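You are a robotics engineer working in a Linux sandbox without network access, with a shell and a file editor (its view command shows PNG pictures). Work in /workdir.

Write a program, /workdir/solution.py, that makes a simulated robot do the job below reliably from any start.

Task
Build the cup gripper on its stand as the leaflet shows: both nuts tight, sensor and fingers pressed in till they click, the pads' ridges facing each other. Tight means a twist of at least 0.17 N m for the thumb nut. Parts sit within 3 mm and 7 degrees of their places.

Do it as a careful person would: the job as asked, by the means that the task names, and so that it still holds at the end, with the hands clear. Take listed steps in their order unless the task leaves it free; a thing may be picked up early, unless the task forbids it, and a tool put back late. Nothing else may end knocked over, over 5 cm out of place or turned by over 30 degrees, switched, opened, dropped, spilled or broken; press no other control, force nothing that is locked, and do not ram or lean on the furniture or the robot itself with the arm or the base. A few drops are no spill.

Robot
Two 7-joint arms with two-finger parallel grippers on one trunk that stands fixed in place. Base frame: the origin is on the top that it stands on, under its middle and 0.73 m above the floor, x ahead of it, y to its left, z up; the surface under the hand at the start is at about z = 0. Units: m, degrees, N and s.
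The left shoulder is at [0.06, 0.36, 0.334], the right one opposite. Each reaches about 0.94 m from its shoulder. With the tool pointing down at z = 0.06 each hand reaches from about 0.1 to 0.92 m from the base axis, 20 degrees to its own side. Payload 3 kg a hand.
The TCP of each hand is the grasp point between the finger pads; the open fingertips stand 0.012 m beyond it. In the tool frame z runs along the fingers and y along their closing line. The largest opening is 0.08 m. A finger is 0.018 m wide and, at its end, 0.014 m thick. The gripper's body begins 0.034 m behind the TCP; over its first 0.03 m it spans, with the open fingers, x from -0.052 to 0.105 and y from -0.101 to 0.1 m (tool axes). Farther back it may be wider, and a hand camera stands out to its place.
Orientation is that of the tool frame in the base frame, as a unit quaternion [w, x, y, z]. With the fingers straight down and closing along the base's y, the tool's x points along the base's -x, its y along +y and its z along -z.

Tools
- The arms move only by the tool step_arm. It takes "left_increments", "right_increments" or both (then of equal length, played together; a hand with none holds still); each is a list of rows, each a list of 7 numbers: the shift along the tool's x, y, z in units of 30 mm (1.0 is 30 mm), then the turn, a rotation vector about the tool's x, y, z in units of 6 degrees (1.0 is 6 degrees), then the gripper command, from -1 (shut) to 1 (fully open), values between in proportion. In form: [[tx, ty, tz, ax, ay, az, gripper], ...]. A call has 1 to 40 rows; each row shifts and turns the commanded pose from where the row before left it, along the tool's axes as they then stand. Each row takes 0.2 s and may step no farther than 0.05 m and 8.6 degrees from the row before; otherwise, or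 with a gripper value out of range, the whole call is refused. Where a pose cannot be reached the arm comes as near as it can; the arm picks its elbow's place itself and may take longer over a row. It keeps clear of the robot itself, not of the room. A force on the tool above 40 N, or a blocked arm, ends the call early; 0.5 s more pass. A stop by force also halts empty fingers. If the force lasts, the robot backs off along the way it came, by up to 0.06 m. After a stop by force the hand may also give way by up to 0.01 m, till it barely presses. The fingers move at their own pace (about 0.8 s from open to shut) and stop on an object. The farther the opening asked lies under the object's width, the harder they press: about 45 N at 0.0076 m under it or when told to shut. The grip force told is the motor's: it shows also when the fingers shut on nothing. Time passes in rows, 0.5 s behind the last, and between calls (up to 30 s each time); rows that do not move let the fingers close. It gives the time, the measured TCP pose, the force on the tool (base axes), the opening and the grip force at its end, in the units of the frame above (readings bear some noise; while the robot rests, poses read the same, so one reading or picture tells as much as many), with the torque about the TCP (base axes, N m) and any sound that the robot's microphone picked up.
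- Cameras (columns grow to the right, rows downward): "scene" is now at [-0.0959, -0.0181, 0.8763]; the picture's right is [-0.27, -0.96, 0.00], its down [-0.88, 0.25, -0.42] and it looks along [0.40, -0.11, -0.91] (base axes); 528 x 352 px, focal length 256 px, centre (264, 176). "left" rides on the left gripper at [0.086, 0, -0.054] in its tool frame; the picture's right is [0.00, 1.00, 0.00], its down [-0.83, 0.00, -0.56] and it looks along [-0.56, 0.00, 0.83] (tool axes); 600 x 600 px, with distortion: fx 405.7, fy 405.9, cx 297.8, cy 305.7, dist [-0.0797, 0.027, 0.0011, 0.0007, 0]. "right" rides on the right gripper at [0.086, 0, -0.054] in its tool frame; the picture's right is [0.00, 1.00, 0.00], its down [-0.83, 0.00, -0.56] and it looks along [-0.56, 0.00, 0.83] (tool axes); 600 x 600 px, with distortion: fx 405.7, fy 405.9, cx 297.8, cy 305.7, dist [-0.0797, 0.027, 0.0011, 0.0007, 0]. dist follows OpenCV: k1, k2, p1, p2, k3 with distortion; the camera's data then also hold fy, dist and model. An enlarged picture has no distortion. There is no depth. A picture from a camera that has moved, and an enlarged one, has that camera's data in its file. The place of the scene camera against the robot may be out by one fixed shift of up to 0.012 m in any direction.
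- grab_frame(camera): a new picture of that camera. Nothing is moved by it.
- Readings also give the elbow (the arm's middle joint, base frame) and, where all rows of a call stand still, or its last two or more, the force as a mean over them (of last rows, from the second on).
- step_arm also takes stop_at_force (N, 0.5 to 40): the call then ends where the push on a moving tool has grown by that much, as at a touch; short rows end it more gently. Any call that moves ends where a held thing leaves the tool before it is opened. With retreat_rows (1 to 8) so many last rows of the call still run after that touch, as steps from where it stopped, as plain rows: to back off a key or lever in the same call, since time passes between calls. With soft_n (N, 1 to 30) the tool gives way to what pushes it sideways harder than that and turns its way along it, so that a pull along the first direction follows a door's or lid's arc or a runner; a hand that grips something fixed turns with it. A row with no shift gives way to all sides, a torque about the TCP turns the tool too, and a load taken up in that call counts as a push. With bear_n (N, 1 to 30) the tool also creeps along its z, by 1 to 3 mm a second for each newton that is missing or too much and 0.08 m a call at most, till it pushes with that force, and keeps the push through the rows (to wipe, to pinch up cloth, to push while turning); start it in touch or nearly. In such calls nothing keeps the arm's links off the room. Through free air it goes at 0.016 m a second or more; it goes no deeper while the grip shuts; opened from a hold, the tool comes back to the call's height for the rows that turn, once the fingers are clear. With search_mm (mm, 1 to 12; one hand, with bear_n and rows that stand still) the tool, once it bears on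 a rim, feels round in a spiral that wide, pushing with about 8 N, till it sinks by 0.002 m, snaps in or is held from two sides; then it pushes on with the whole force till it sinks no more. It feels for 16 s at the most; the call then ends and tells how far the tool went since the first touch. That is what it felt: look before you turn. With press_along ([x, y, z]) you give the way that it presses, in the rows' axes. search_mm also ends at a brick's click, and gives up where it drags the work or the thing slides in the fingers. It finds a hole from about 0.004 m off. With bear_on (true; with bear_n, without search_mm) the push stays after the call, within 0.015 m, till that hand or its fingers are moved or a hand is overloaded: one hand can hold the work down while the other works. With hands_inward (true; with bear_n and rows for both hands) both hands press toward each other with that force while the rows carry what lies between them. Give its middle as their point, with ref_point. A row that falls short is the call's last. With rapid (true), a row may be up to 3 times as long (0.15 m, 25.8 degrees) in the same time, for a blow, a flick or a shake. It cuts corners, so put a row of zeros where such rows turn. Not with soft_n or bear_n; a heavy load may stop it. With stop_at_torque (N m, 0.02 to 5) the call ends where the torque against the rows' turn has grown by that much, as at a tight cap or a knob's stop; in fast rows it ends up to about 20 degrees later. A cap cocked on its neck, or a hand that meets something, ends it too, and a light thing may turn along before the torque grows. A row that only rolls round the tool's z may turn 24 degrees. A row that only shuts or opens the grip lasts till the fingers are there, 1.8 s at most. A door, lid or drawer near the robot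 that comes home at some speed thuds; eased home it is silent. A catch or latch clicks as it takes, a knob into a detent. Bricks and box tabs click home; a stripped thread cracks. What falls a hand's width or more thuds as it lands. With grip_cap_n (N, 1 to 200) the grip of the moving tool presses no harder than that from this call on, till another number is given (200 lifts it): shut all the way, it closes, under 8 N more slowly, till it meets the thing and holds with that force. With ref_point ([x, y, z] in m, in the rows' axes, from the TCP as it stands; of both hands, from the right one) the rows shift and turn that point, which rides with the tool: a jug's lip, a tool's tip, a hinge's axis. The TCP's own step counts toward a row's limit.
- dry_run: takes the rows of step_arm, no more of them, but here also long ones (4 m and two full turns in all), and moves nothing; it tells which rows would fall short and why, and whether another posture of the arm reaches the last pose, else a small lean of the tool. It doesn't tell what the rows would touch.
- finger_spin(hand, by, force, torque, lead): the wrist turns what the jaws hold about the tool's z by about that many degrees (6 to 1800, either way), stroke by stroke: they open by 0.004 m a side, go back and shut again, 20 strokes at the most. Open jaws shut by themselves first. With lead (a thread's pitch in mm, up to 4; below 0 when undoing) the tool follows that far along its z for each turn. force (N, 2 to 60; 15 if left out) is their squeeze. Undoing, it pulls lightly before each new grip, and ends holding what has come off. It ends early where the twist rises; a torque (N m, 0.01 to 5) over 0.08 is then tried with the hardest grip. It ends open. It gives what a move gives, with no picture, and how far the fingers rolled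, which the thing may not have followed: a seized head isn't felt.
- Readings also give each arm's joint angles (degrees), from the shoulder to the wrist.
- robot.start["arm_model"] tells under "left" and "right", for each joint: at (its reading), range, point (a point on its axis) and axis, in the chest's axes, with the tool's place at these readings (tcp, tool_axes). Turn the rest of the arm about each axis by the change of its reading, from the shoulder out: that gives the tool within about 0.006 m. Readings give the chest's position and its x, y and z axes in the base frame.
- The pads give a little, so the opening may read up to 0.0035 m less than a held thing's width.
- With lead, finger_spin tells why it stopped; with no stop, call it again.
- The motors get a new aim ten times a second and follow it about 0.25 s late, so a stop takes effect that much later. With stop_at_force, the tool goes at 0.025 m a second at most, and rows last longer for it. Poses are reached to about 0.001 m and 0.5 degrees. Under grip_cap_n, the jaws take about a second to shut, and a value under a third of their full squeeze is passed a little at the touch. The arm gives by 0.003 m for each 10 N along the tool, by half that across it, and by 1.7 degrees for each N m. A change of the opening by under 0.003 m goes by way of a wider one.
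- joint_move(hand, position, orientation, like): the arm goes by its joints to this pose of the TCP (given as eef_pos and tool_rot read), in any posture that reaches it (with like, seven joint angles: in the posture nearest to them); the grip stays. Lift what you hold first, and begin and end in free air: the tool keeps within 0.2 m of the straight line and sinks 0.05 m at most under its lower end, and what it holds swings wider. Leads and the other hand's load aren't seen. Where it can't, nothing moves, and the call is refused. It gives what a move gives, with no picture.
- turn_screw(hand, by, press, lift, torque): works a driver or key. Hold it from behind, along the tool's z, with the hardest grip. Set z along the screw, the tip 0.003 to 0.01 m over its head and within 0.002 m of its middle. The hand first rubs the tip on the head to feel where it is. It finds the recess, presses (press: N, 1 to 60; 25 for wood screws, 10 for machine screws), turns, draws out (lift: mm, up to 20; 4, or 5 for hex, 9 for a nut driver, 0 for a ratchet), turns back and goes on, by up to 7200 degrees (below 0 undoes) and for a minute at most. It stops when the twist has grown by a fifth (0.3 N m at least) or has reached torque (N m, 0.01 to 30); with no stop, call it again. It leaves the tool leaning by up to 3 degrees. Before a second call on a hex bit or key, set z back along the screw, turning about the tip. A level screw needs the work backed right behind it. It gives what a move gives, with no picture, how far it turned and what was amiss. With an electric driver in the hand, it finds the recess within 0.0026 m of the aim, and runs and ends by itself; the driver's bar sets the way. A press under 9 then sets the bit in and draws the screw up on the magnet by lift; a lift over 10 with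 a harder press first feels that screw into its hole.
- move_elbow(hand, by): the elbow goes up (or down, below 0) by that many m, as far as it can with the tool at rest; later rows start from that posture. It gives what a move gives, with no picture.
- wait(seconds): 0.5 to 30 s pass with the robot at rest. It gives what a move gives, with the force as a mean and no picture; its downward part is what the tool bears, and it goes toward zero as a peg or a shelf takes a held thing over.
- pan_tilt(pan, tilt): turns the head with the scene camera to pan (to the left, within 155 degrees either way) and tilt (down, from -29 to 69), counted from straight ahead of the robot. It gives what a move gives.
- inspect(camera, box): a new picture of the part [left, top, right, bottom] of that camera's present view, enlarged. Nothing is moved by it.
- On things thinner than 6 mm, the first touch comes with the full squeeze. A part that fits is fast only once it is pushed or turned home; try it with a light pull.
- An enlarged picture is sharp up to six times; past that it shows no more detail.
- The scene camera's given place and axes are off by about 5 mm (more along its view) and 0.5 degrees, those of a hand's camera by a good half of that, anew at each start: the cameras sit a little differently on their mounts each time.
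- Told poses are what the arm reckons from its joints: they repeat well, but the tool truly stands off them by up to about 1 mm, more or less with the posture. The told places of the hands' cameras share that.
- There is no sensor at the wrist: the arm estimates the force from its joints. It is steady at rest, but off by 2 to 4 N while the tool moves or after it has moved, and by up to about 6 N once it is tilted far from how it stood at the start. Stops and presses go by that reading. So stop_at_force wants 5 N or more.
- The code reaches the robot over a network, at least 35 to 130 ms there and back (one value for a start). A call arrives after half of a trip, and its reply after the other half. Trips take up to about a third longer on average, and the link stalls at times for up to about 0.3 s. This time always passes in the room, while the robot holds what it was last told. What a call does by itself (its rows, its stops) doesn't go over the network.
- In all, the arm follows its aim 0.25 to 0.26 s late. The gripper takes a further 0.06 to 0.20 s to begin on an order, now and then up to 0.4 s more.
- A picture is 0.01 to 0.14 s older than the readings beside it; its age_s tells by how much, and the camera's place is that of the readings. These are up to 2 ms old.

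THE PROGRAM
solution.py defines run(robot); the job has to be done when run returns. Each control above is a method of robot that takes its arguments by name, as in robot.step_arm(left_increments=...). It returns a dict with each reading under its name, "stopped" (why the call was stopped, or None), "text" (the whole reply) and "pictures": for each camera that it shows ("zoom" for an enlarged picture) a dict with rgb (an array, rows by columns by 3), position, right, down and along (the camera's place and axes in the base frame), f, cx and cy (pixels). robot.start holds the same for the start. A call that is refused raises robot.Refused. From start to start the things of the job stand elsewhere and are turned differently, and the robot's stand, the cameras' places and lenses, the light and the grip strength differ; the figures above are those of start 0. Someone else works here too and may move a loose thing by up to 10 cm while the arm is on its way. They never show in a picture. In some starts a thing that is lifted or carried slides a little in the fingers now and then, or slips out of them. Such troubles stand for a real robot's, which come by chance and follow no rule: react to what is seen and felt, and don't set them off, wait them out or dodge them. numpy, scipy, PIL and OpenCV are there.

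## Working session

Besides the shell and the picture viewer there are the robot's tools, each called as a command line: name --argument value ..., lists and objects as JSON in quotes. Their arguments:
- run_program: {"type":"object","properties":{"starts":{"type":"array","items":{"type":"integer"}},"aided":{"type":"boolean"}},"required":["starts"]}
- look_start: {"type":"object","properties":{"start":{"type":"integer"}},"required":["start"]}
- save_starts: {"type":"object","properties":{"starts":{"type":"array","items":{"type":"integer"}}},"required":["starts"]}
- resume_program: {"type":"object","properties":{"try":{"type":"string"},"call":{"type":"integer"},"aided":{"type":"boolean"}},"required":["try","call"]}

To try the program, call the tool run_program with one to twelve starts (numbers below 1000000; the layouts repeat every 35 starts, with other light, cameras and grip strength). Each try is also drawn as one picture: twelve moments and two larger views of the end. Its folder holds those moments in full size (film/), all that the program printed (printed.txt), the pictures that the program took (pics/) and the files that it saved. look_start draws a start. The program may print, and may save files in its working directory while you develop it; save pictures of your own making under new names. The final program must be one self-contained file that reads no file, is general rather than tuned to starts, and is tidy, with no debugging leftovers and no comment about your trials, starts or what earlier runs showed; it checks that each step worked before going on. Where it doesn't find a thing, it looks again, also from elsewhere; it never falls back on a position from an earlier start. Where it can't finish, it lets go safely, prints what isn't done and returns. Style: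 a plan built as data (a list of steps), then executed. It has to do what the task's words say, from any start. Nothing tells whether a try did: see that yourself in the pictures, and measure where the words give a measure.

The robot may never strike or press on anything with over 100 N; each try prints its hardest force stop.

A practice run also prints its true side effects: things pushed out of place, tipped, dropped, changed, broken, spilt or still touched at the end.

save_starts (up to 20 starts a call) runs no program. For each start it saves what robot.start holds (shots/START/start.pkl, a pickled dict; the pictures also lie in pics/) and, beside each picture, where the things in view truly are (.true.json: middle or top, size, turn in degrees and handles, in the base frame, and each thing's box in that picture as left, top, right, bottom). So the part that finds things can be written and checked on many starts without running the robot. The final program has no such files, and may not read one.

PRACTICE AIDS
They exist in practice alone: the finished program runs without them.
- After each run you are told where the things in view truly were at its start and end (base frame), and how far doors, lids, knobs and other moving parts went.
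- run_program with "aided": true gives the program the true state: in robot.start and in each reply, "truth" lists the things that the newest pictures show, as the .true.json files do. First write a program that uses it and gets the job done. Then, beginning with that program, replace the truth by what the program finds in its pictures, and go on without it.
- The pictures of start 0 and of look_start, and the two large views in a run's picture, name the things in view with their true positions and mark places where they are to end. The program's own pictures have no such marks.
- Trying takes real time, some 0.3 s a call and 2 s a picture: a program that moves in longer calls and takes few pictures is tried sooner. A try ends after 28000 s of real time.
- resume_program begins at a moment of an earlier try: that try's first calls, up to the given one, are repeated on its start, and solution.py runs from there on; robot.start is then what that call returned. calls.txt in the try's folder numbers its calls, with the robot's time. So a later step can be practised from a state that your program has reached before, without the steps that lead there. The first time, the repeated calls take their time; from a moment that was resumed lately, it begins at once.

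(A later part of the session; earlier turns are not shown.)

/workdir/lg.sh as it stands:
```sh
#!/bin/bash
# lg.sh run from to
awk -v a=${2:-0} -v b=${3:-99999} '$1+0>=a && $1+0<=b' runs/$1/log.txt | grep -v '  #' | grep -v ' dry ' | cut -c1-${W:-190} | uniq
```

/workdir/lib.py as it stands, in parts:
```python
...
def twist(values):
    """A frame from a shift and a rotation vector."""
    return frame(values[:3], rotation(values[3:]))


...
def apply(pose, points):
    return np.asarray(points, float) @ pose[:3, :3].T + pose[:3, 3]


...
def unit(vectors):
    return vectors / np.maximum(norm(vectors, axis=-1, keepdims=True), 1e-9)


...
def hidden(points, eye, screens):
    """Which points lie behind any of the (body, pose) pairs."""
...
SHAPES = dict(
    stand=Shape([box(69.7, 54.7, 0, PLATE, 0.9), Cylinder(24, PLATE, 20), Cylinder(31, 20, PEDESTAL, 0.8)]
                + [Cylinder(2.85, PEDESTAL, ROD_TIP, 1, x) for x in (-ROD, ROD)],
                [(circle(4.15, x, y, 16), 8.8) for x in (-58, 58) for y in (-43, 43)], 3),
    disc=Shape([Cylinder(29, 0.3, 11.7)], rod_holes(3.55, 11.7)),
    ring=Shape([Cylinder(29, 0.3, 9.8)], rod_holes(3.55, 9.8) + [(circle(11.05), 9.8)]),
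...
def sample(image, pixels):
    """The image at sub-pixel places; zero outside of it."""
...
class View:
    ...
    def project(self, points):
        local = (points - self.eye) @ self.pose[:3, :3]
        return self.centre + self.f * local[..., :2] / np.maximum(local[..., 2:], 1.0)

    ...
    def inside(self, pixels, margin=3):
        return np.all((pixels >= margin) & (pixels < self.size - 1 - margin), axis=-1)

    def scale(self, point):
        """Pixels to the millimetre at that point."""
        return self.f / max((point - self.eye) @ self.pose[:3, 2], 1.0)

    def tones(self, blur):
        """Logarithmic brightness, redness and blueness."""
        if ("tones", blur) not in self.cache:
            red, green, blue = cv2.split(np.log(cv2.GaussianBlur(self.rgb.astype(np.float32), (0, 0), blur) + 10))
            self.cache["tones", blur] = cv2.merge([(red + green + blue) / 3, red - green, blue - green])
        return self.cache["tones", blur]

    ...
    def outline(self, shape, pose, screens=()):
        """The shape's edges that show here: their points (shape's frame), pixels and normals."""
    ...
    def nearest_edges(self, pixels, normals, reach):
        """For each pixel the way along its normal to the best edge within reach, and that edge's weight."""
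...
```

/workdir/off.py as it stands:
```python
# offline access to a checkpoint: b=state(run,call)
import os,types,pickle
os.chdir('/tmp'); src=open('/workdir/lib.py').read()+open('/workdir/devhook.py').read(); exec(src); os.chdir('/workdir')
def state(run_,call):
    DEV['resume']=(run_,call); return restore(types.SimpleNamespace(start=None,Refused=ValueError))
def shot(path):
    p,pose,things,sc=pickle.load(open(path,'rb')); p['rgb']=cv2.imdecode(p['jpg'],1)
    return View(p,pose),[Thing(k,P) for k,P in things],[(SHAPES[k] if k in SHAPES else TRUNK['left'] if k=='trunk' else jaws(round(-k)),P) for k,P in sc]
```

```bash
cd /workdir; grep -n ' stop ' runs/033_start218/log.txt | grep -v 'as was asked' | cut -c1-220; ./lg.sh 033_start218 685 900 | head -50; echo ...; ./lg.sh 033_start218 1165 1200 | head -30;  echo ...; ./lg.sh 033_start218 1345 1600 | head -60
```

```text
422: 539 == checkpoint stop call 425
464: 574 == checkpoint stop call 461
898:1109    stop right stopped in row 4 (right hand): the force on the tool passed its limit at 40 N (the readings are from after the [  0.03  -0.    -0.37  -0.16   0.08 -77.33]
 686   load [ 0.1   0.02 -0.08  0.01 -0.11  0.  ] 0.87
 686   fitting [ -20.    0.  109. -135.] 0.0 3
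 689   load [-0.09 -0.    0.04 -0.    0.07 -0.  ] 0.88
 693 FORCED DROP hover nut [360.58  29.67 129.09]
 697   load [ 0.19 -0.41  0.26  0.09  0.03  0.  ] 0.87
 697   sight stand [360.2   49.76  -0.44  90.2 ] off seat [-0.05 -0.    0.06] 0.65
 698    miss [0.07 0.28 4.26]
 698 SETBACK not lowered
 699   fitting [ -20.    0.  109. -135.] 0.0 4
 701   load [-0.3   0.01 -0.41  0.   -0.14 -0.01] 0.41
 701   load far [-0.38  0.29  9.18 -0.1  -0.52  0.  ] 0.9
 701   fitting [ -20.    0.  109. -135.] 0.0 4
 704   load [ 0.26  0.11 -0.17 -0.05 -0.07  0.  ] 0.92
 708   load [ 0.2   0.11 -0.12 -0.04 -0.1   0.  ] 0.91
 708   sight stand [359.73  49.72  -0.4   90.17] off seat [-0.24  0.13 -0.07] 0.77
 709    miss [-0.18  0.34  0.22]
 710   entered [0.42 0.44 3.22] [-1.3 -1.3  5.3]
 711   lowered [0.42 0.54 2.82] [-2.2 -2.1  7.3]
 712 == checkpoint lowered call 588
 827    EXTRA finger_spin {'fingers rolled': 1.0, 'strokes': 2}
 827   spin the twist at the wrist rose to the torque asked for 1.0
 839   seat [-0.26 -0.01 -0.35 -0.01 -0.08 -0.  ] 0.86 stand [359.88  48.88  -0.05  90.1 ]
 839 == checkpoint nut call 671
 839 grasp left nut(153,-192,0|0.72) [154 -192 18 yaw -165 tilt -12] 0 36.0 117
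 868   close 0.96 [-0.04 -0.03 -0.07 -0.    0.    0.  ] 0.89
 870   took shut [-0.25 -0.05  0.01 -0.    0.    0.  ] w 22.1 bias [-0.   -0.    0.06 -0.13  0.3   0.  ] 0.86
 874   load [-0.03  0.01 -0.02 -0.02  0.03  0.  ] 0.8
 874 FORCED DROP beside nut [ 167.9  -188.77   82.33]
 878 SETBACK the nut slipped out
 895   located nut(168,-188,-64|0.83) [0. 0. 1. 0.] 3 [ 168.   -188.77    0.    168.   -188.77  135.  ] 2
 895 == checkpoint nut call 713
 895 grasp left nut(168,-188,-64|2.00) [168 -188 18 yaw -169 tilt -12] 0 36.0 89
...
1167   load [ 0.06  0.05 -0.07 -0.03 -0.23 -0.  ] 0.86
1171 FORCED DROP hover sensor [360.55  49.53 129.75]
1174   load [ 0.05  0.04 -0.06 -0.05 -0.3  -0.  ] 0.89
1174   sight cover [360.54  49.65  -0.5   90.18] off seat [0.67 0.59 0.17] 0.6
1175    EXTRA step_arm {'heard': 'snap'}
1175    miss [-0.6   0.57  2.65]
1175 SETBACK not lowered
1177    EXTRA step_arm {'heard': 'pop'}
1177   fitting [  0.   0. 100. -45.] 0.0 0
1179   load [ 0.05 -0.01  0.01 -0.    0.08  0.  ] 0.18
1179   load far [-0.83 -0.01 13.73  0.01  0.27  0.  ] 0.9
1179   fitting [  0.   0. 100. -45.] 0.0 0
1182   load [ 0.09  0.01 -0.05  0.03 -0.05 -0.  ] 0.93
1185   load [ 0.14  0.02 -0.08 -0.   -0.13 -0.  ] 0.92
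1185   sight cover [360.02  49.69  -0.32  90.13] off seat [0.59 0.07 0.36] 0.69
1186    miss [-0.24 -0.33 -0.46]
1188   entered [-0.14  0.07  3.44] [-0.1 -0.7 -0.4]
1189   lowered [-0.04  0.17  0.34] [-0.3 -1.   1.3]
1190 == checkpoint lowered call 932
1192    EXTRA step_arm {'heard': 'snap'}
1192    bore 10 [ 0.36  0.37 -1.26] [-2.4 -3.9  8.6] 
1197   seat [ 0.32 -0.46 -0.03  0.1   0.03 -0.  ] 0.95 stand [360.11  49.32  -0.16  90.17]
1197 == checkpoint finger call 938
1197 grasp right finger(319,-76,111|0.80) [319 -76 60 yaw 21 tilt 0] 0 22.0 78
...
1348   load [-0.17 -0.   -0.08  0.    0.17 -0.01] 0.77
1348   load [-0.16  0.   -0.1  -0.    0.18 -0.01] 0.76
1348   put finger(455,-152,66|0.60) [ 1.    0.   -0.07  8.86] [456 -151 16 yaw 66 tilt -1]
1351 FORCED DROP way finger [531.63  20.87  81.42]
1354 SETBACK the right hand was stopped on its way
1381   located finger(514,-18,74|0.77) [ 1.   -0.   -0.07  8.46] 3 [531.83  20.77   0.   531.83  20.77 135.  ] 3
1381 == checkpoint finger call 1074
1381 grasp right finger(514,-18,74|2.00) [527 14 14 yaw -15 tilt 0] 0 80.0 77
1396   close 0.84 [-0.4   0.29  0.14 -0.17 -0.41 -0.26] 0.87
1399   took shut [-0.    3.36 -0.19  4.39  0.   -0.01] w 71.0 bias [ 0.02  0.45 -0.04  0.12 -0.3  -0.26] 0.7
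1403   load [-0.21  0.05  0.12  0.12  0.27  0.06] 0.74
1403   load [-0.22  0.05  0.13  0.14  0.23  0.05] 0.74
1403   put finger(463,-155,-14|0.60) [1.  0.  0.  6.9] [472 -120 15 yaw -15 tilt 0]
1406   load [-0.17  0.03  0.09  0.12  0.16  0.04] 0.67
1415 == checkpoint finger call 1103
1415 grasp left finger(463,-155,-14|0.60) [472 -107 16 yaw -100 tilt -22] 0 27.0 176
1439   close 0.76 [-0.02  0.01  0.    0.04 -0.   -0.  ] 0.63
1441   took shut [-0.02  0.25 -0.78 -0.12 -0.   -0.  ] w 21.1 bias [-0.17 -0.06  0.11 -0.05  0.08 -0.  ] 0.44
1444   load [ 0.1   0.03 -0.06 -0.05  0.1   0.06] 0.51
1444   load [ 0.11  0.03 -0.08 -0.03  0.1   0.1 ] 0.45
1444   put finger(560,-240,-165|0.60) [0. 0. 1. 0.] [550 -242 49 yaw -165 tilt 68]
1451   load [ 0.07 -0.   -0.1  -0.    0.05  0.07] 0.45
1459 == checkpoint finger call 1136
1459 grasp left finger(560,-240,-165|0.60) [560 -240 48 yaw -165 tilt 0] 0 36.0 55
1464 SETBACK the finger is no longer where it was
1497   located finger(557,-240,23|0.74) [ 1.    0.01 -0.07  8.42] 3 [ 560. -240.    0.  560. -240.  135.] 3
1497 == checkpoint finger call 1161
1497 grasp right finger(557,-240,23|2.00) [601 -225 16 yaw -161 tilt 24] 0 36.0 91
1516   close 0.89 [ 0.27  0.07  0.02 -0.05  0.41 -0.26] 0.93
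1519   took shut [ 0.04  0.24 -0.16  0.32  0.19 -0.  ] w 21.1 bias [ 0.48  0.05 -0.07  0.04 -0.52 -0.02] 0.9
1522   load [-0.14 -0.03  0.16  0.01 -0.32 -0.06] 0.88
1522   load [-0.12 -0.02  0.15  0.01 -0.34 -0.07] 0.87
1522   put finger(518,-206,-70|0.60) [ 1.   -0.   -0.06  8.83] [533 -250 17 yaw 108 tilt 22]
1527   load [-0.33 -0.02  0.32  0.03  0.13 -0.  ] 0.91
1533    stop right stopped in row 8 (right hand): the force on the tool changed by as much as was asked; the commanded pose now l [-0.04 -0.32 -0.82 -0.11 -0.02  0.06]
1536 == checkpoint finger call 1190
1536 grasp right finger(518,-206,-70|0.60) [534 -252 16 yaw 109 tilt -22] 0 36.0 80
1546   close 0.86 [ 0.38 -0.08 -0.02  0.01 -0.43  0.14] 0.92
1548   took shut [ 0.2  -0.05 -0.09 -0.03 -0.1   0.03] w 21.1 bias [0.01 0.01 0.03 0.01 0.   0.01] 0.94
1552   load [-0.24  0.01  0.16  0.04  0.03 -0.03] 0.96
1552   load [-0.24  0.    0.16  0.05  0.03 -0.02] 0.95
1552   put finger(530,-240,-100|0.60) [0. 0. 1. 0.] [527 -251 48 yaw -100 tilt 72]
1560   load [-0.2  -0.01  0.07  0.03 -0.07 -0.05] 0.97
1568 == checkpoint finger call 1219
1568 grasp right finger(530,-240,-100|0.60) [530 -240 48 yaw 169 tilt 0] 0 22.0 57
1588   close 0.66 [-0.04 -0.25 -0.5  -0.    0.    0.01] 0.92
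1591   took shut [ 0.01 -0.66  0.01 -0.   -0.    0.35] w 7.5 bias [-0.07  0.41  0.24  0.19  0.07 -0.11] 0.9
1594   load [ 0.13 -0.02 -0.08 -0.02 -0.59  0.03] 0.92
1594   fitting [-50.   0.  96. 180.] 0.0 0
1598   load [ 0.2  -0.04 -0.13 -0.13 -0.12  0.  ] 0.82
```

```bash
cd /workdir; awk '$1+0>=1020 && $1+0<=1150' runs/033_start218/log.txt | grep -v ' dry ' | cut -c1-330 | uniq | head -70
```

```text
1020    # err left 0 [-0.01 -0.57 -0.06] [0.5 1.5 2. ]
1022    # err left 1 [-0.91 -0.47  0.84] [-4.3  1.6  6. ]
1023    # err left 0 [-0.91 -0.47  0.84] [-0.3  1.   1.8]
1025    # err left 1 [-0.11 -0.37 -0.16] [-0.2 -0.1  0.5]
1026    # err left 0 [-0.21 -0.47 -0.06] [-0.3 -0.1  1.7]
1028    # err left 1 [-0.91 -0.47  0.44] [-3.5  2.5  3.3]
1029    # err left 0 [-0.91 -0.57  0.34] [ 0.3  1.1 -0.8]
1031    # err left 1 [-0.11 -0.27 -0.06] [0.1 0.2 2.7]
1032    # err left 0 [-0.11 -0.37 -0.06] [0.4 0.8 1.7]
1034    # err left 1 [-1.01 -0.37  0.64] [-5.2  1.   4.9]
1035    # err left 0 [-1.01 -0.37  0.54] [1.  0.2 0.9]
1037    # err left 1 [-0.21 -0.37 -0.06] [1.  1.4 2.2]
1038    # err left 0 [-0.11 -0.47 -0.16] [2.5 1.3 2.5]
1040    # err left 1 [-0.71 -0.47  0.54] [-2.7  0.4  1.6]
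1042    # err left 0 [-0.71 -0.47  0.44] [0.4 1.4 0.2]
1044    # err left 1 [ 0.09 -0.17  0.44] [ 1.   0.7 -0.4]
1045    # err left 0 [-0.11 -0.47  0.44] [-0.3 -1.  -0.2]
1046    # err left 1 [-0.41 -0.27  0.74] [-5.3  2.5  5.2]
1048    # err left 0 [-0.41 -0.27  0.64] [-1.2  1.   2.4]
1050    # err left 1 [ 0.09  0.03 -0.06] [-0.3  1.6  0.7]
1051    # err left 0 [-0.11 -0.47 -0.06] [-0.4 -0.5  0.7]
1053    # err left 1 [-0.21 -0.17  0.04] [ 1.4 -0.4  2. ]
1054    # err left 0 [-0.21 -0.17  0.04] [ 1.1 -0.7  0.5]
1056    # err left 1 [-0.41 -0.17  0.44] [0.7 1.8 1.8]
1057    # err left 0 [-0.41 -0.27  0.44] [-1.  -2.3  1.3]
1059    # err left 1 [-0.11  0.13 -0.16] [-0.5 -0.7  1.7]
1060    # err left 0 [-0.11  0.13 -0.16] [ 1.6 -0.1  1.7]
1061    # err left 1 [-0.11  0.23  0.34] [0.5 1.8 0.5]
1074    EXTRA finger_spin {'fingers rolled': 2.0, 'strokes': 2}
1074   spin the twist at the wrist rose to the torque asked for 2.0
1075    # err left 0 [0. 0. 0.] [0.5 1.5 0.8]
1076    # err left 1 [-0.21  0.23  0.24] [0.1 0.3 0.2]
1077    # err left 0 [-0.21 -0.17  0.14] [-1.4  0.3  1.5]
1079    # err left 1 [-0.11  0.03  0.44] [-0.8 -1.   0.3]
1080    # err left 0 [-0.11  0.03  0.34] [0.1 1.1 0.3]
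1082    # err left 1 [0.09 0.33 0.14] [-0.6  0.5  2.6]
1083    # err left 0 [-0.01  0.33  0.04] [-0.5  1.9  0.4]
1084    # err left 15 [-0.21  0.43  0.44] [0.9 2.1 2.2]
1085    # err left 50 [-0.62  0.16 -0.44] [1.5 1.8 0. ]
1086   seat [-0.04 -0.02 -0.35 -0.03 -0.07 -0.  ] 0.87 stand [359.76  50.78  -0.22  89.8 ]
1086    # o183_seat_nut
1094    # err left 686 [-2.   -0.83  0.8 ] [ 0.8 -0.5  0. ]
1094    # joints left [-41.  -26.  -16.9 136.8  -7.9  68.2   6.7]
1101    # err right 787 [-2.72 -0.02 -0.63] [ 2.3 -1.8  1. ]
1101    # joints right [ 31.6   5.1  20.9 138.8  -2.9  36.6 -35.5]
1102    # err right 20 [-1.32  0.18 -0.03] [ 2.6 -1.5  0.6]
1104    # err right 30 [-0.62  0.38 -0.33] [ 2.3 -1.8  1.5]
1105    # err right 0 [-0.27  0.13 -0.2 ] [ 2.3 -1.7  1.5]
1107    # err right 0 [-0.52 -0.32 -0.13] [ 3.3 -2.   0.4]
1108    # err right 0 [-0.42 -0.12 -0.23] [ 3.5 -1.   0.4]
1109    stop right stopped in row 4 (right hand): the force on the tool passed its limit at 40 N (the readings are from after the [  0.03  -0.    -0.37  -0.16   0.08 -77.33]
1110    # err right 0 [-0.2 -0.1 -0.1] [ 1.5 -2.  -0.1]
1111    # err right 1 [-0.32 -0.32 -0.23] [ 2.  -2.8  0.8]
1118    EXTRA finger_spin {'fingers rolled': 50.0, 'strokes': 1}
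1118   spin None 50.0
1118    # err right 0 [0. 0. 0.] [ 1.4 -3.2  0.2]
1120    # err right 1 [-0.12  0.18  0.47] [ 2.2 -1.   0.3]
1121    # err right 0 [-0.42 -0.22  0.47] [ 0.  -4.1  2.2]
1123    # err right 1 [-0.22 -0.82  0.27] [ 3.9 -0.6 -0.3]
1124    # err right 0 [-0.32  0.28 -0.13] [ 1.7  0.3 -0.6]
1125    # err right 1 [-0.22 -0.32  0.17] [ 1.1 -2.3  0.8]
1137    EXTRA finger_spin {'fingers rolled': 0.0, 'strokes': 2}
1137   spin the twist at the wrist rose to the torque asked for 0.0
1138    # err right 0 [ 0.   0.  -0.1] [-0.2  0.   0.7]
1140    # err right 0 [0.18 0.08 0.37] [-0.3  0.7  1.3]
1141    # err right 0 [-0.22 -0.42  0.17] [-1.6 -1.4  0.7]
1143    # err right 1 [ 0.58 -0.62 -0.03] [2.6 0.1 0.8]
1144    # err right 0 [ 0.58 -0.62 -0.03] [2.8 0.1 0.5]
1145    # err right 1 [ 0.38 -0.02 -0.23] [ 1.1 -1.4  0.3]
1147    # err right 15 [ 0.18 -0.02 -0.13] [ 0.8 -1.3 -1.1]
```

```bash
cd /workdir; ls runs/033_start218 | grep -v '^o[0-9]\|^state'; grep -n -E ' 11(0[5-9]|1[0-9])(\.[0-9])? s' runs/033_start218/calls.txt | cut -c1-260 | head; sed -n 860,880p runs/033_start218/calls.txt | cut -c1-200; grep -h 'spin ' runs/03[1-3]*/log.txt | grep -v EXTRA | cut -c1-90 | awk '{$1="";print}' | sort | uniq -c; grep -c 'passed its limit' runs/0[23]*/log.txt | grep -v ':0'
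```

```text
calls.txt
film
film.png
log.txt
pics
printed.txt
solution.py
truth.txt
863:863 1105.8 s step_arm
864:864 1107.1 s step_arm
865:865 1108.1 s step_arm
866:866 1109.5 s step_arm
867:867 1110.5 s step_arm
868:868 1111.5 s step_arm
869:869 1118.0 s finger_spin
870:870 1118.7 s step_arm
860 1101.7 s step_arm
861 1102.6 s step_arm
862 1104.8 s step_arm
863 1105.8 s step_arm
864 1107.1 s step_arm
865 1108.1 s step_arm
866 1109.5 s step_arm
867 1110.5 s step_arm
868 1111.5 s step_arm
869 1118.0 s finger_spin
870 1118.7 s step_arm
871 1120.5 s step_arm
872 1121.5 s step_arm
873 1123.2 s step_arm
874 1124.2 s step_arm
875 1125.5 s step_arm
876 1137.8 s finger_spin
877 1138.8 s step_arm
878 1140.2 s step_arm
879 1141.3 s step_arm
880 1143.1 s step_arm
      2  spin None 50.0
      3  spin the twist at the wrist rose to the torque asked for 0.0
      4  spin the twist at the wrist rose to the torque asked for 1.0
      1  spin the twist at the wrist rose to the torque asked for 17.0
      8  spin the twist at the wrist rose to the torque asked for 2.0
      1  spin the twist at the wrist rose to the torque asked for 21.0
      1  spin the twist at the wrist rose to the torque asked for 37.0
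runs/026_start5/log.txt:1
runs/029_start57/log.txt:2
runs/033_start218/log.txt:1
```

```bash
cd /workdir; for r in 026_start5 029_start57; do grep -B6 -A6 'passed its limit' runs/$r/log.txt | cut -c1-200; echo; done; grep -h -B14 'spin None' runs/03[12]*/log.txt | cut -c1-150 | head -40; for f in runs/03[1-3]*/log.txt; do echo $f $(grep ' spin ' $f | awk '{print $NF}'); done
```

```text
1458   aim stand [360.21 149.61  -0.22  90.11] base [-0.01 -0.06  0.12]
1458    # o175_hover_stand
1459    # err right 3 [0.14 1.07 7.49] [-2.1 -4.8 16.1]
1459    miss [0.14 1.07 7.49]
1460    # err right 0 [0.14 1.07 7.39] [-2.2 -5.1 16. ]
1462    EXTRA step_arm {'stops so far': '1, the hardest at 40 N'}
1462    stop right stopped in row 5 (right hand): the force on the tool passed its limit at 40 N (the readings are from after the [ -1.68   0.17 -10.82   0.02  -0.28   0.07]
1462   lowered [-0.16  1.87 11.79] [-0.7 -0.7  0.4]
1479    EXTRA step_arm {'the right tool went since the first touch': [0.0004, -0.0034, 0.0001], 'stops so far': '1, the hardest at 40 N'}
1479    bore 10 [ 0.8 -3.6 -0.2] [ 1.3 -0.1  6.1] 
1479   searched [ 0.64 -1.73 11.59] [ 1.3 -0.1  6.1]
1479 SETBACK not lowered
1480    EXTRA step_arm {'stops so far': '1, the hardest at 40 N'}

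 865    # err left 836 [ 1.   -0.13  1.5 ] [ 0.2 -0.9 -0.9]
 872    # err right 732 [0.72 0.27 0.26] [1.2 1.4 0.6]
 873   located nut(574,-105,-103|0.08) [ 0.01  0.68 -0.73 72.08] 2 [ 635.58  -33.15    0.    509.9  -179.77  135.  ] 33
 873    # o165_locate_nut
 873    # o166_locate_nut
 881    # err right 732 [-1.3   0.53  0.2 ] [1.8 0.3 1. ]
 888    stop left stopped in row 32 (left hand): the force on the tool passed its limit at 41 N (the readings are from after the [  72.47 -300.4   -33.31    3.22    4.96  -65.54]
 888 == checkpoint nut call 645
 893    # err left 521 [-0.1  1.2  2.4] [-0.5  2.4  0.5]
 894    # o167_round_
 894    # o168_round_
 894    # o169_round_
 894    # o170_round_
--
2116    # err right 0 [ 0.07  0.07 -0.22] [-0.4 -1.1 -1.3]
2118    # err right 15 [-0.68  0.31 -0.38] [-0.5 -0.7 -1.3]
2119    # err right 50 [ 8.32 -0.04 -3.27] [-1.9 -1.  -0.7]
2119 == checkpoint finger call 1459
2119 grasp left finger(560,330,179|0.60) [560 330 48 yaw 89 tilt 0] 0 22.0 74
2123    EXTRA step_arm {'the right forearm leant on something, up to 8 N': '', 'heard': 'pop'}
2123    stop right stopped in row 11 (right hand): the force on the tool passed its limit at 46 N (the readings are from after th [-343.76  -27.27 -121.54   50.17  -17.34  -55.29]
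2123 SETBACK the right hand was stopped on its way
2123 == checkpoint finger call 1461
2123 grasp left finger(560,330,179|0.60) [560 330 48 yaw 89 tilt 0] 0 22.0 74
2132    # err right 184 [2.81 1.94 0.9 ] [-0.3  0.5  0.7]
2140    # err right 352 [6.33 2.18 3.56] [-0.5  1.8 -2. ]
2144    # err right 421 [ 8.1  -1.17  3.1 ] [-0.7  0.1  1.4]

1036    # err right 1 [-0.94 -0.3   0.17] [3.7 3.  3. ]
1037    # err right 0 [-0.34  0.5   0.67] [5.2 3.7 2.9]
1039    # err right 1 [-0.44  0.    0.67] [0.7 0.9 1.5]
1040    # err right 0 [-0.44 -0.1   0.57] [1.  0.2 1.6]
1042    # err right 1 [-0.84 -0.1   0.37] [2.7 2.2 1.5]
1043    # err right 0 [-0.44  0.4   0.27] [3.5 4.4 1.4]
1045    # err right 1 [-0.74  0.    0.07] [2.9 1.8 2.1]
1046    # err right 0 [-0.74  0.   -0.03] [3.6 2.5 2.5]
1048    # err right 1 [-0.84  0.3   1.07] [1.5 2.  1.4]
1049    # err right 0 [-0.44  0.4   0.87] [1.6 1.9 0.7]
1051    # err right 1 [-0.74  0.1   0.17] [0.4 2.3 1.6]
1052    # err right 0 [-0.74  0.1   0.17] [1.2 1.8 0.1]
1054    # err right 1 [-0.44  0.    0.67] [1.2 0.3 1.5]
1069    EXTRA finger_spin {'fingers rolled': 50.0, 'strokes': 2}
1069   spin None 50.0
runs/031_start106/log.txt 0.0 50.0 37.0 0.0
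runs/031_start111/log.txt 2.0 1.0 2.0
runs/031_start119/log.txt 2.0 21.0 2.0
runs/031_start123/log.txt 2.0 17.0 1.0
runs/032_start123/log.txt
runs/033_start201/log.txt
runs/033_start204/log.txt 2.0 1.0 2.0
runs/033_start213/log.txt
runs/033_start218/log.txt 1.0 2.0 50.0 0.0
```

```bash
cd /workdir; ls runs/033_start204 | grep 'pad.jpg' | head -60 | tr '\n' ' '; cat mont.py; ls runs/033_start218 | grep 'pad.jpg' | tr '\n' ' '
```

```text
o306_first_pad.jpg o307_second_pad.jpg o308_held_pad.jpg o309_load_pad.jpg o310_locate_pad.jpg o311_locate_pad.jpg o312_locate_pad.jpg o313_locate_pad.jpg o314_locate_pad.jpg o315_locate_pad.jpg o317_first_pad.jpg o318_second_pad.jpg o319_held_pad.jpg o320_load_pad.jpg o321_load_pad.jpg o323_load_pad.jpg o325_first_pad.jpg o326_second_pad.jpg o327_held_pad.jpg o328_load_pad.jpg o329_load_pad.jpg o331_load_pad.jpg o333_seat_pad.jpg o335_first_pad.jpg o336_second_pad.jpg o337_held_pad.jpg o338_load_pad.jpg o339_load_pad.jpg o341_load_pad.jpg o343_first_pad.jpg o344_second_pad.jpg o345_held_pad.jpg o346_load_pad.jpg o347_load_pad.jpg o349_load_pad.jpg o351_first_pad.jpg o352_second_pad.jpg o353_held_pad.jpg o354_load_pad.jpg o355_load_pad.jpg o357_load_pad.jpg o359_load_pad.jpg o361_load_pad.jpg o363_load_pad.jpg o365_load_pad.jpg o367_load_pad.jpg o369_load_pad.jpg o371_load_pad.jpg o373_load_pad.jpg o375_load_pad.jpg o377_load_pad.jpg o379_first_pad.jpg o380_second_pad.jpg o381_held_pad.jpg o382_load_pad.jpg o383_load_pad.jpg o385_load_pad.jpg o387_load_pad.jpg o389_load_pad.jpg o391_load_pad.jpg import sys,cv2,numpy as np,glob
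# mont.py out cols size gamma files...
out,cols,size,gam=sys.argv[1],int(sys.argv[2]),int(sys.argv[3]),float(sys.argv[4])
ims=[]
for f in sys.argv[5:]:
    im=cv2.imread(f); k=size/max(im.shape[:2]); im=cv2.resize(im,None,fx=k,fy=k,interpolation=cv2.INTER_AREA if k<1 else cv2.INTER_CUBIC)
    im=(255*(im/255.)**gam).astype(np.uint8)
    cv2.putText(im,f.split('/')[-1][:-4],(3,14),0,0.5,(0,255,255),1); ims.append(im)
H=max(i.shape[0] for i in ims); W=max(i.shape[1] for i in ims)
ims=[cv2.copyMakeBorder(i,0,H-i.shape[0],0,W-i.shape[1],0) for i in ims]
while len(ims)%cols: ims.append(np.zeros_like(ims[0]))
cv2.imwrite(out,np.vstack([np.hstack(ims[i:i+cols]) for i in range(0,len(ims),cols)]))
o276_first_pad.jpg o277_second_pad.jpg o278_held_pad.jpg o279_load_pad.jpg o280_locate_pad.jpg o281_locate_pad.jpg o282_locate_pad.jpg o284_first_pad.jpg o285_second_pad.jpg o286_held_pad.jpg o287_load_pad.jpg o288_load_pad.jpg o290_load_pad.jpg o292_seat_pad.jpg o295_first_pad.jpg o296_second_pad.jpg o297_held_pad.jpg o298_load_pad.jpg o299_load_pad.jpg o301_locate_pad.jpg o302_locate_pad.jpg o303_locate_pad.jpg o305_first_pad.jpg o306_second_pad.jpg o307_held_pad.jpg o308_load_pad.jpg o309_load_pad.jpg o311_load_pad.jpg o313_seat_pad.jpg o314_hover_pad.jpg o315_hover_pad.jpg 
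```

```bash
cd /workdir/runs/033_start204; python3 ../../mont.py /tmp/m.jpg 4 330 1 o313_locate_pad.jpg o314_locate_pad.jpg o315_locate_pad.jpg o335_first_pad.jpg o336_second_pad.jpg o343_first_pad.jpg o344_second_pad.jpg o351_first_pad.jpg o352_second_pad.jpg o353_held_pad.jpg o325_first_pad.jpg o146_seat_stop.jpg
```

```text
(no output)
```

View /tmp/m.jpg

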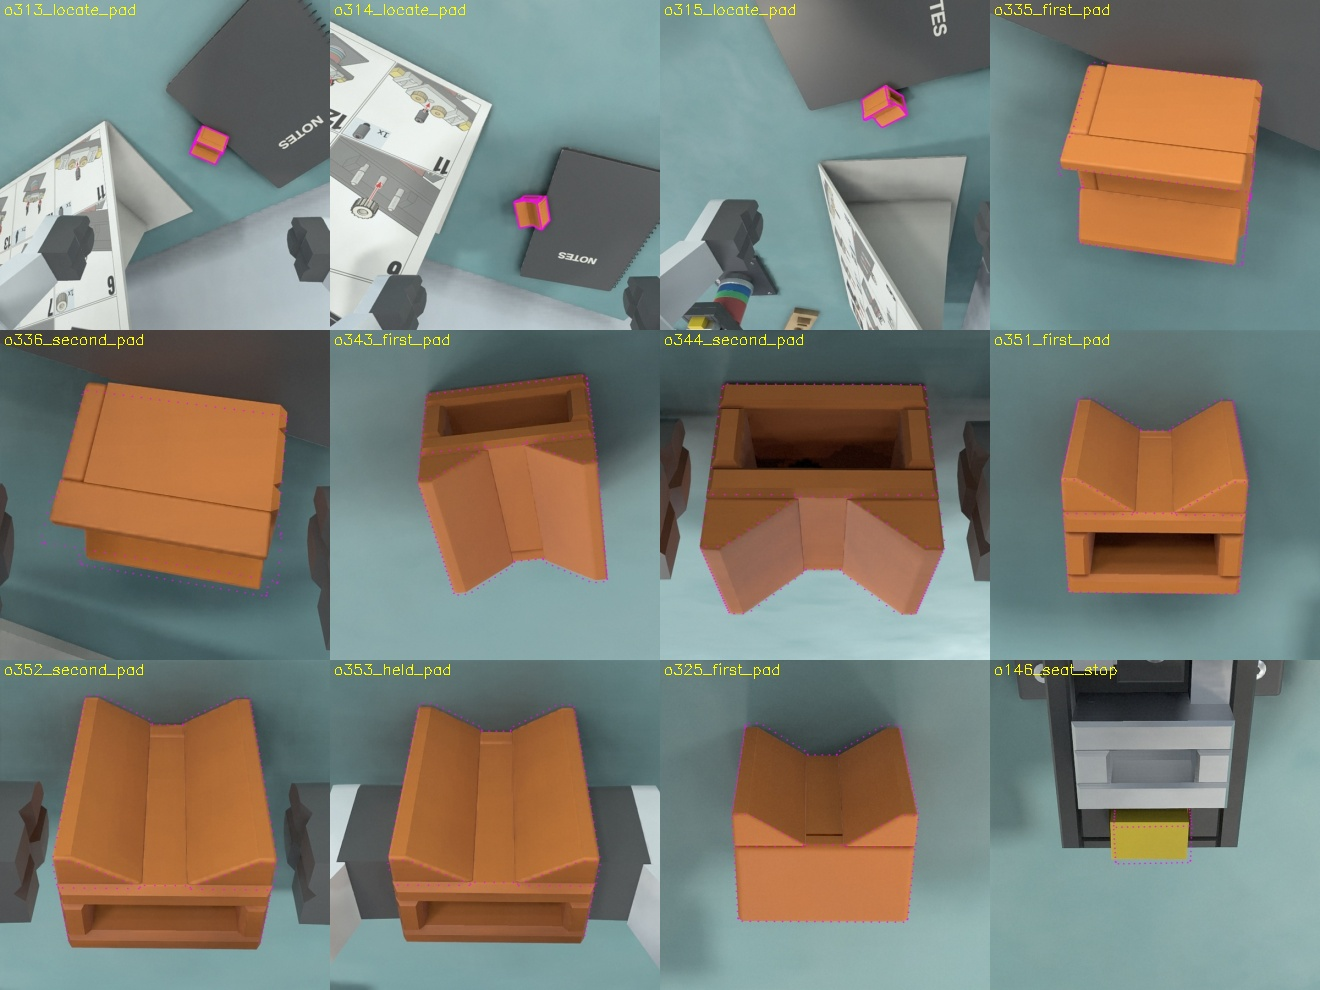

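```bash
cd /workdir; export OMP_NUM_THREADS=1; cat > /tmp/t_v.py <<'E'
import sys; sys.path.insert(0,'/workdir')
from off import *
import glob,time
S=SHAPES['pad']
def flip(P): return P@twist((0,0,34,180,0,0))
grid=np.array([(x,y,0) for x in np.arange(-5.5,5.6,1) for y in np.arange(-12,12.1,2)])
def mouth(v,P,sc):
    pts=apply(P,grid); facing=unit(v.eye-P[:3,3])@-P[:3,2]
    px=v.project(pts); ok=v.inside(px)&~hidden(pts,v.eye,sc)
    if facing<0.2 or ok.mean()<.8: return None
    b=sample(v.tones(1.0),px[ok])[:,0]
    pts,px,n=v.outline(S,P,sc); m=(abs(pts[:,2])<.01)&(abs(pts[:,0])<5)&(abs(pts[:,1])<12)
    e=None
    if m.sum()>10:
        reach=max(1,1.0*v.scale(P[:3,3])); way,w=v.nearest_edges(px[m],n[m],reach); e=np.mean(np.sqrt(w)*(abs(way)<=reach))
    return round(facing,2),round(float(b.std()),3),round(float(np.subtract(*np.percentile(b,(85,15)))),3),e and round(float(e),2)
for f in sorted(glob.glob('/workdir/runs/03*/o*_pad.pkl')+glob.glob('/workdir/runs/029*/o*_pad.pkl')):
    if not any(t in f for t in ('first','second','locate')): continue
    if '204' in f and int(f.split('/o')[1][:3])>385: continue
    v,T,sc=shot(f); P=T[0].pose
    print(f[14:],round(P[2,2],1),mouth(v,P,sc),mouth(v,flip(P),sc))
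E
python3 /tmp/t_v.py 2>&1 | sed 's/np.float64//g' | tail -80
```

```text
029_start52/o251_first_pad.pkl 1.0 None ((0.8), 0.018, 0.037, 0.43)
029_start52/o252_second_pad.pkl 1.0 None ((0.45), 0.081, 0.179, 0.47)
029_start52/o260_first_pad.pkl 1.0 None ((0.66), 0.031, 0.037, 0.23)
029_start52/o261_second_pad.pkl 1.0 None ((0.27), 0.05, 0.092, 0.42)
029_start55/o209_first_pad.pkl 1.0 None ((0.8), 0.084, 0.187, 0.28)
029_start55/o210_second_pad.pkl 1.0 None ((0.44), 0.075, 0.175, 0.34)
029_start55/o218_first_pad.pkl 1.0 None ((1.0), 0.07, 0.166, 0.48)
029_start55/o219_second_pad.pkl 1.0 None ((0.92), 0.127, 0.309, 0.49)
029_start55/o225_first_pad.pkl 1.0 None ((0.8), 0.028, 0.062, 0.32)
029_start55/o226_second_pad.pkl 1.0 None ((0.44), 0.084, 0.201, 0.46)
029_start57/o372_first_pad.pkl 1.0 None ((0.8), 0.047, 0.11, 0.38)
029_start57/o373_second_pad.pkl 1.0 None ((0.46), 0.071, 0.165, 0.47)
029_start57/o381_first_pad.pkl 1.0 None ((0.61), 0.062, 0.069, 0.51)
029_start57/o382_second_pad.pkl 1.0 None ((0.23), 0.068, 0.147, 0.55)
029_start57/o388_first_pad.pkl 1.0 None ((0.78), 0.013, 0.029, 0.38)
029_start57/o389_second_pad.pkl 1.0 None ((0.47), 0.038, 0.081, 0.54)
029_start68/o201_first_pad.pkl 1.0 None ((0.8), 0.012, 0.023, 0.34)
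029_start68/o202_second_pad.pkl 1.0 None ((0.45), 0.055, 0.113, 0.44)
029_start68/o210_first_pad.pkl 1.0 None ((0.8), 0.012, 0.022, 0.33)
029_start68/o211_second_pad.pkl 1.0 None ((0.45), 0.034, 0.063, 0.46)
031_start111/o210_first_pad.pkl 1.0 None ((0.8), 0.107, 0.262, 0.4)
031_start111/o211_second_pad.pkl 1.0 None ((0.45), 0.035, 0.077, 0.6)
031_start111/o220_first_pad.pkl 1.0 None ((0.98), 0.019, 0.04, 0.26)
031_start111/o221_second_pad.pkl 1.0 None ((0.97), 0.171, 0.407, 0.45)
031_start111/o228_first_pad.pkl 1.0 None ((0.79), 0.02, 0.048, 0.39)
031_start111/o229_second_pad.pkl 1.0 None ((0.44), 0.068, 0.145, 0.59)
031_start119/o211_first_pad.pkl 1.0 None ((0.8), 0.017, 0.034, 0.43)
031_start119/o212_second_pad.pkl 1.0 None ((0.45), 0.076, 0.168, 0.53)
031_start119/o221_first_pad.pkl 1.0 None ((0.98), 0.012, 0.025, 0.33)
031_start119/o222_second_pad.pkl 1.0 None ((0.98), 0.085, 0.171, 0.45)
031_start119/o229_first_pad.pkl 1.0 None ((0.81), 0.078, 0.186, 0.45)
031_start119/o230_second_pad.pkl 1.0 None ((0.47), 0.024, 0.052, 0.5)
033_start204/o306_first_pad.pkl 1.0 None ((0.51), 0.011, 0.023, 0.32)
033_start204/o307_second_pad.pkl 1.0 None None
033_start204/o310_locate_pad.pkl 1.0 None None
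033_start204/o311_locate_pad.pkl 1.0 None ((0.66), 0.193, 0.437, 0.1)
033_start204/o312_locate_pad.pkl 1.0 None None
033_start204/o313_locate_pad.pkl 0.2 None None
033_start204/o314_locate_pad.pkl 0.2 ((0.34), 0.036, 0.073, 0.06) None
033_start204/o315_locate_pad.pkl 0.2 None ((0.44), 0.306, 0.702, 0.22)
033_start204/o317_first_pad.pkl 1.0 None ((0.66), 0.052, 0.126, 0.37)
033_start204/o318_second_pad.pkl 1.0 None ((0.27), 0.137, 0.31, 0.42)
033_start204/o325_first_pad.pkl 1.0 None ((0.79), 0.009, 0.019, 0.32)
033_start204/o326_second_pad.pkl 1.0 None ((0.43), 0.022, 0.047, 0.45)
033_start204/o335_first_pad.pkl 0.2 None None
033_start204/o336_second_pad.pkl 0.2 None None
033_start204/o343_first_pad.pkl 0.0 None ((0.65), 0.222, 0.544, 0.94)
033_start204/o344_second_pad.pkl 0.0 None ((0.9), 0.455, 1.125, 0.94)
033_start204/o351_first_pad.pkl 1.0 None ((0.82), 0.591, 1.568, 0.96)
033_start204/o352_second_pad.pkl 1.0 None ((0.46), 0.205, 0.47, 0.96)
033_start204/o379_first_pad.pkl 1.0 None ((0.8), 0.504, 1.201, 0.98)
033_start204/o380_second_pad.pkl 1.0 None ((0.46), 0.225, 0.436, 0.96)
033_start218/o276_first_pad.pkl 1.0 None ((0.8), 0.059, 0.096, 0.22)
033_start218/o277_second_pad.pkl 1.0 None ((0.44), 0.131, 0.302, 0.44)
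033_start218/o280_locate_pad.pkl 1.0 None ((0.82), 0.006, 0.012, 0.13)
033_start218/o281_locate_pad.pkl 1.0 None ((0.82), 0.051, 0.104, 0.34)
033_start218/o282_locate_pad.pkl 1.0 None ((0.82), 0.01, 0.021, 0.26)
033_start218/o284_first_pad.pkl 1.0 None ((0.8), 0.076, 0.153, 0.28)
033_start218/o285_second_pad.pkl 1.0 None ((0.45), 0.199, 0.458, 0.55)
033_start218/o295_first_pad.pkl 1.0 None ((0.79), 0.122, 0.296, 0.36)
033_start218/o296_second_pad.pkl 1.0 None ((0.45), 0.101, 0.227, 0.55)
033_start218/o301_locate_pad.pkl 1.0 None None
033_start218/o302_locate_pad.pkl 1.0 None None
033_start218/o303_locate_pad.pkl 1.0 None None
033_start218/o305_first_pad.pkl 1.0 None ((0.81), 0.014, 0.032, 0.34)
033_start218/o306_second_pad.pkl 1.0 None ((0.45), 0.021, 0.05, 0.56)
```

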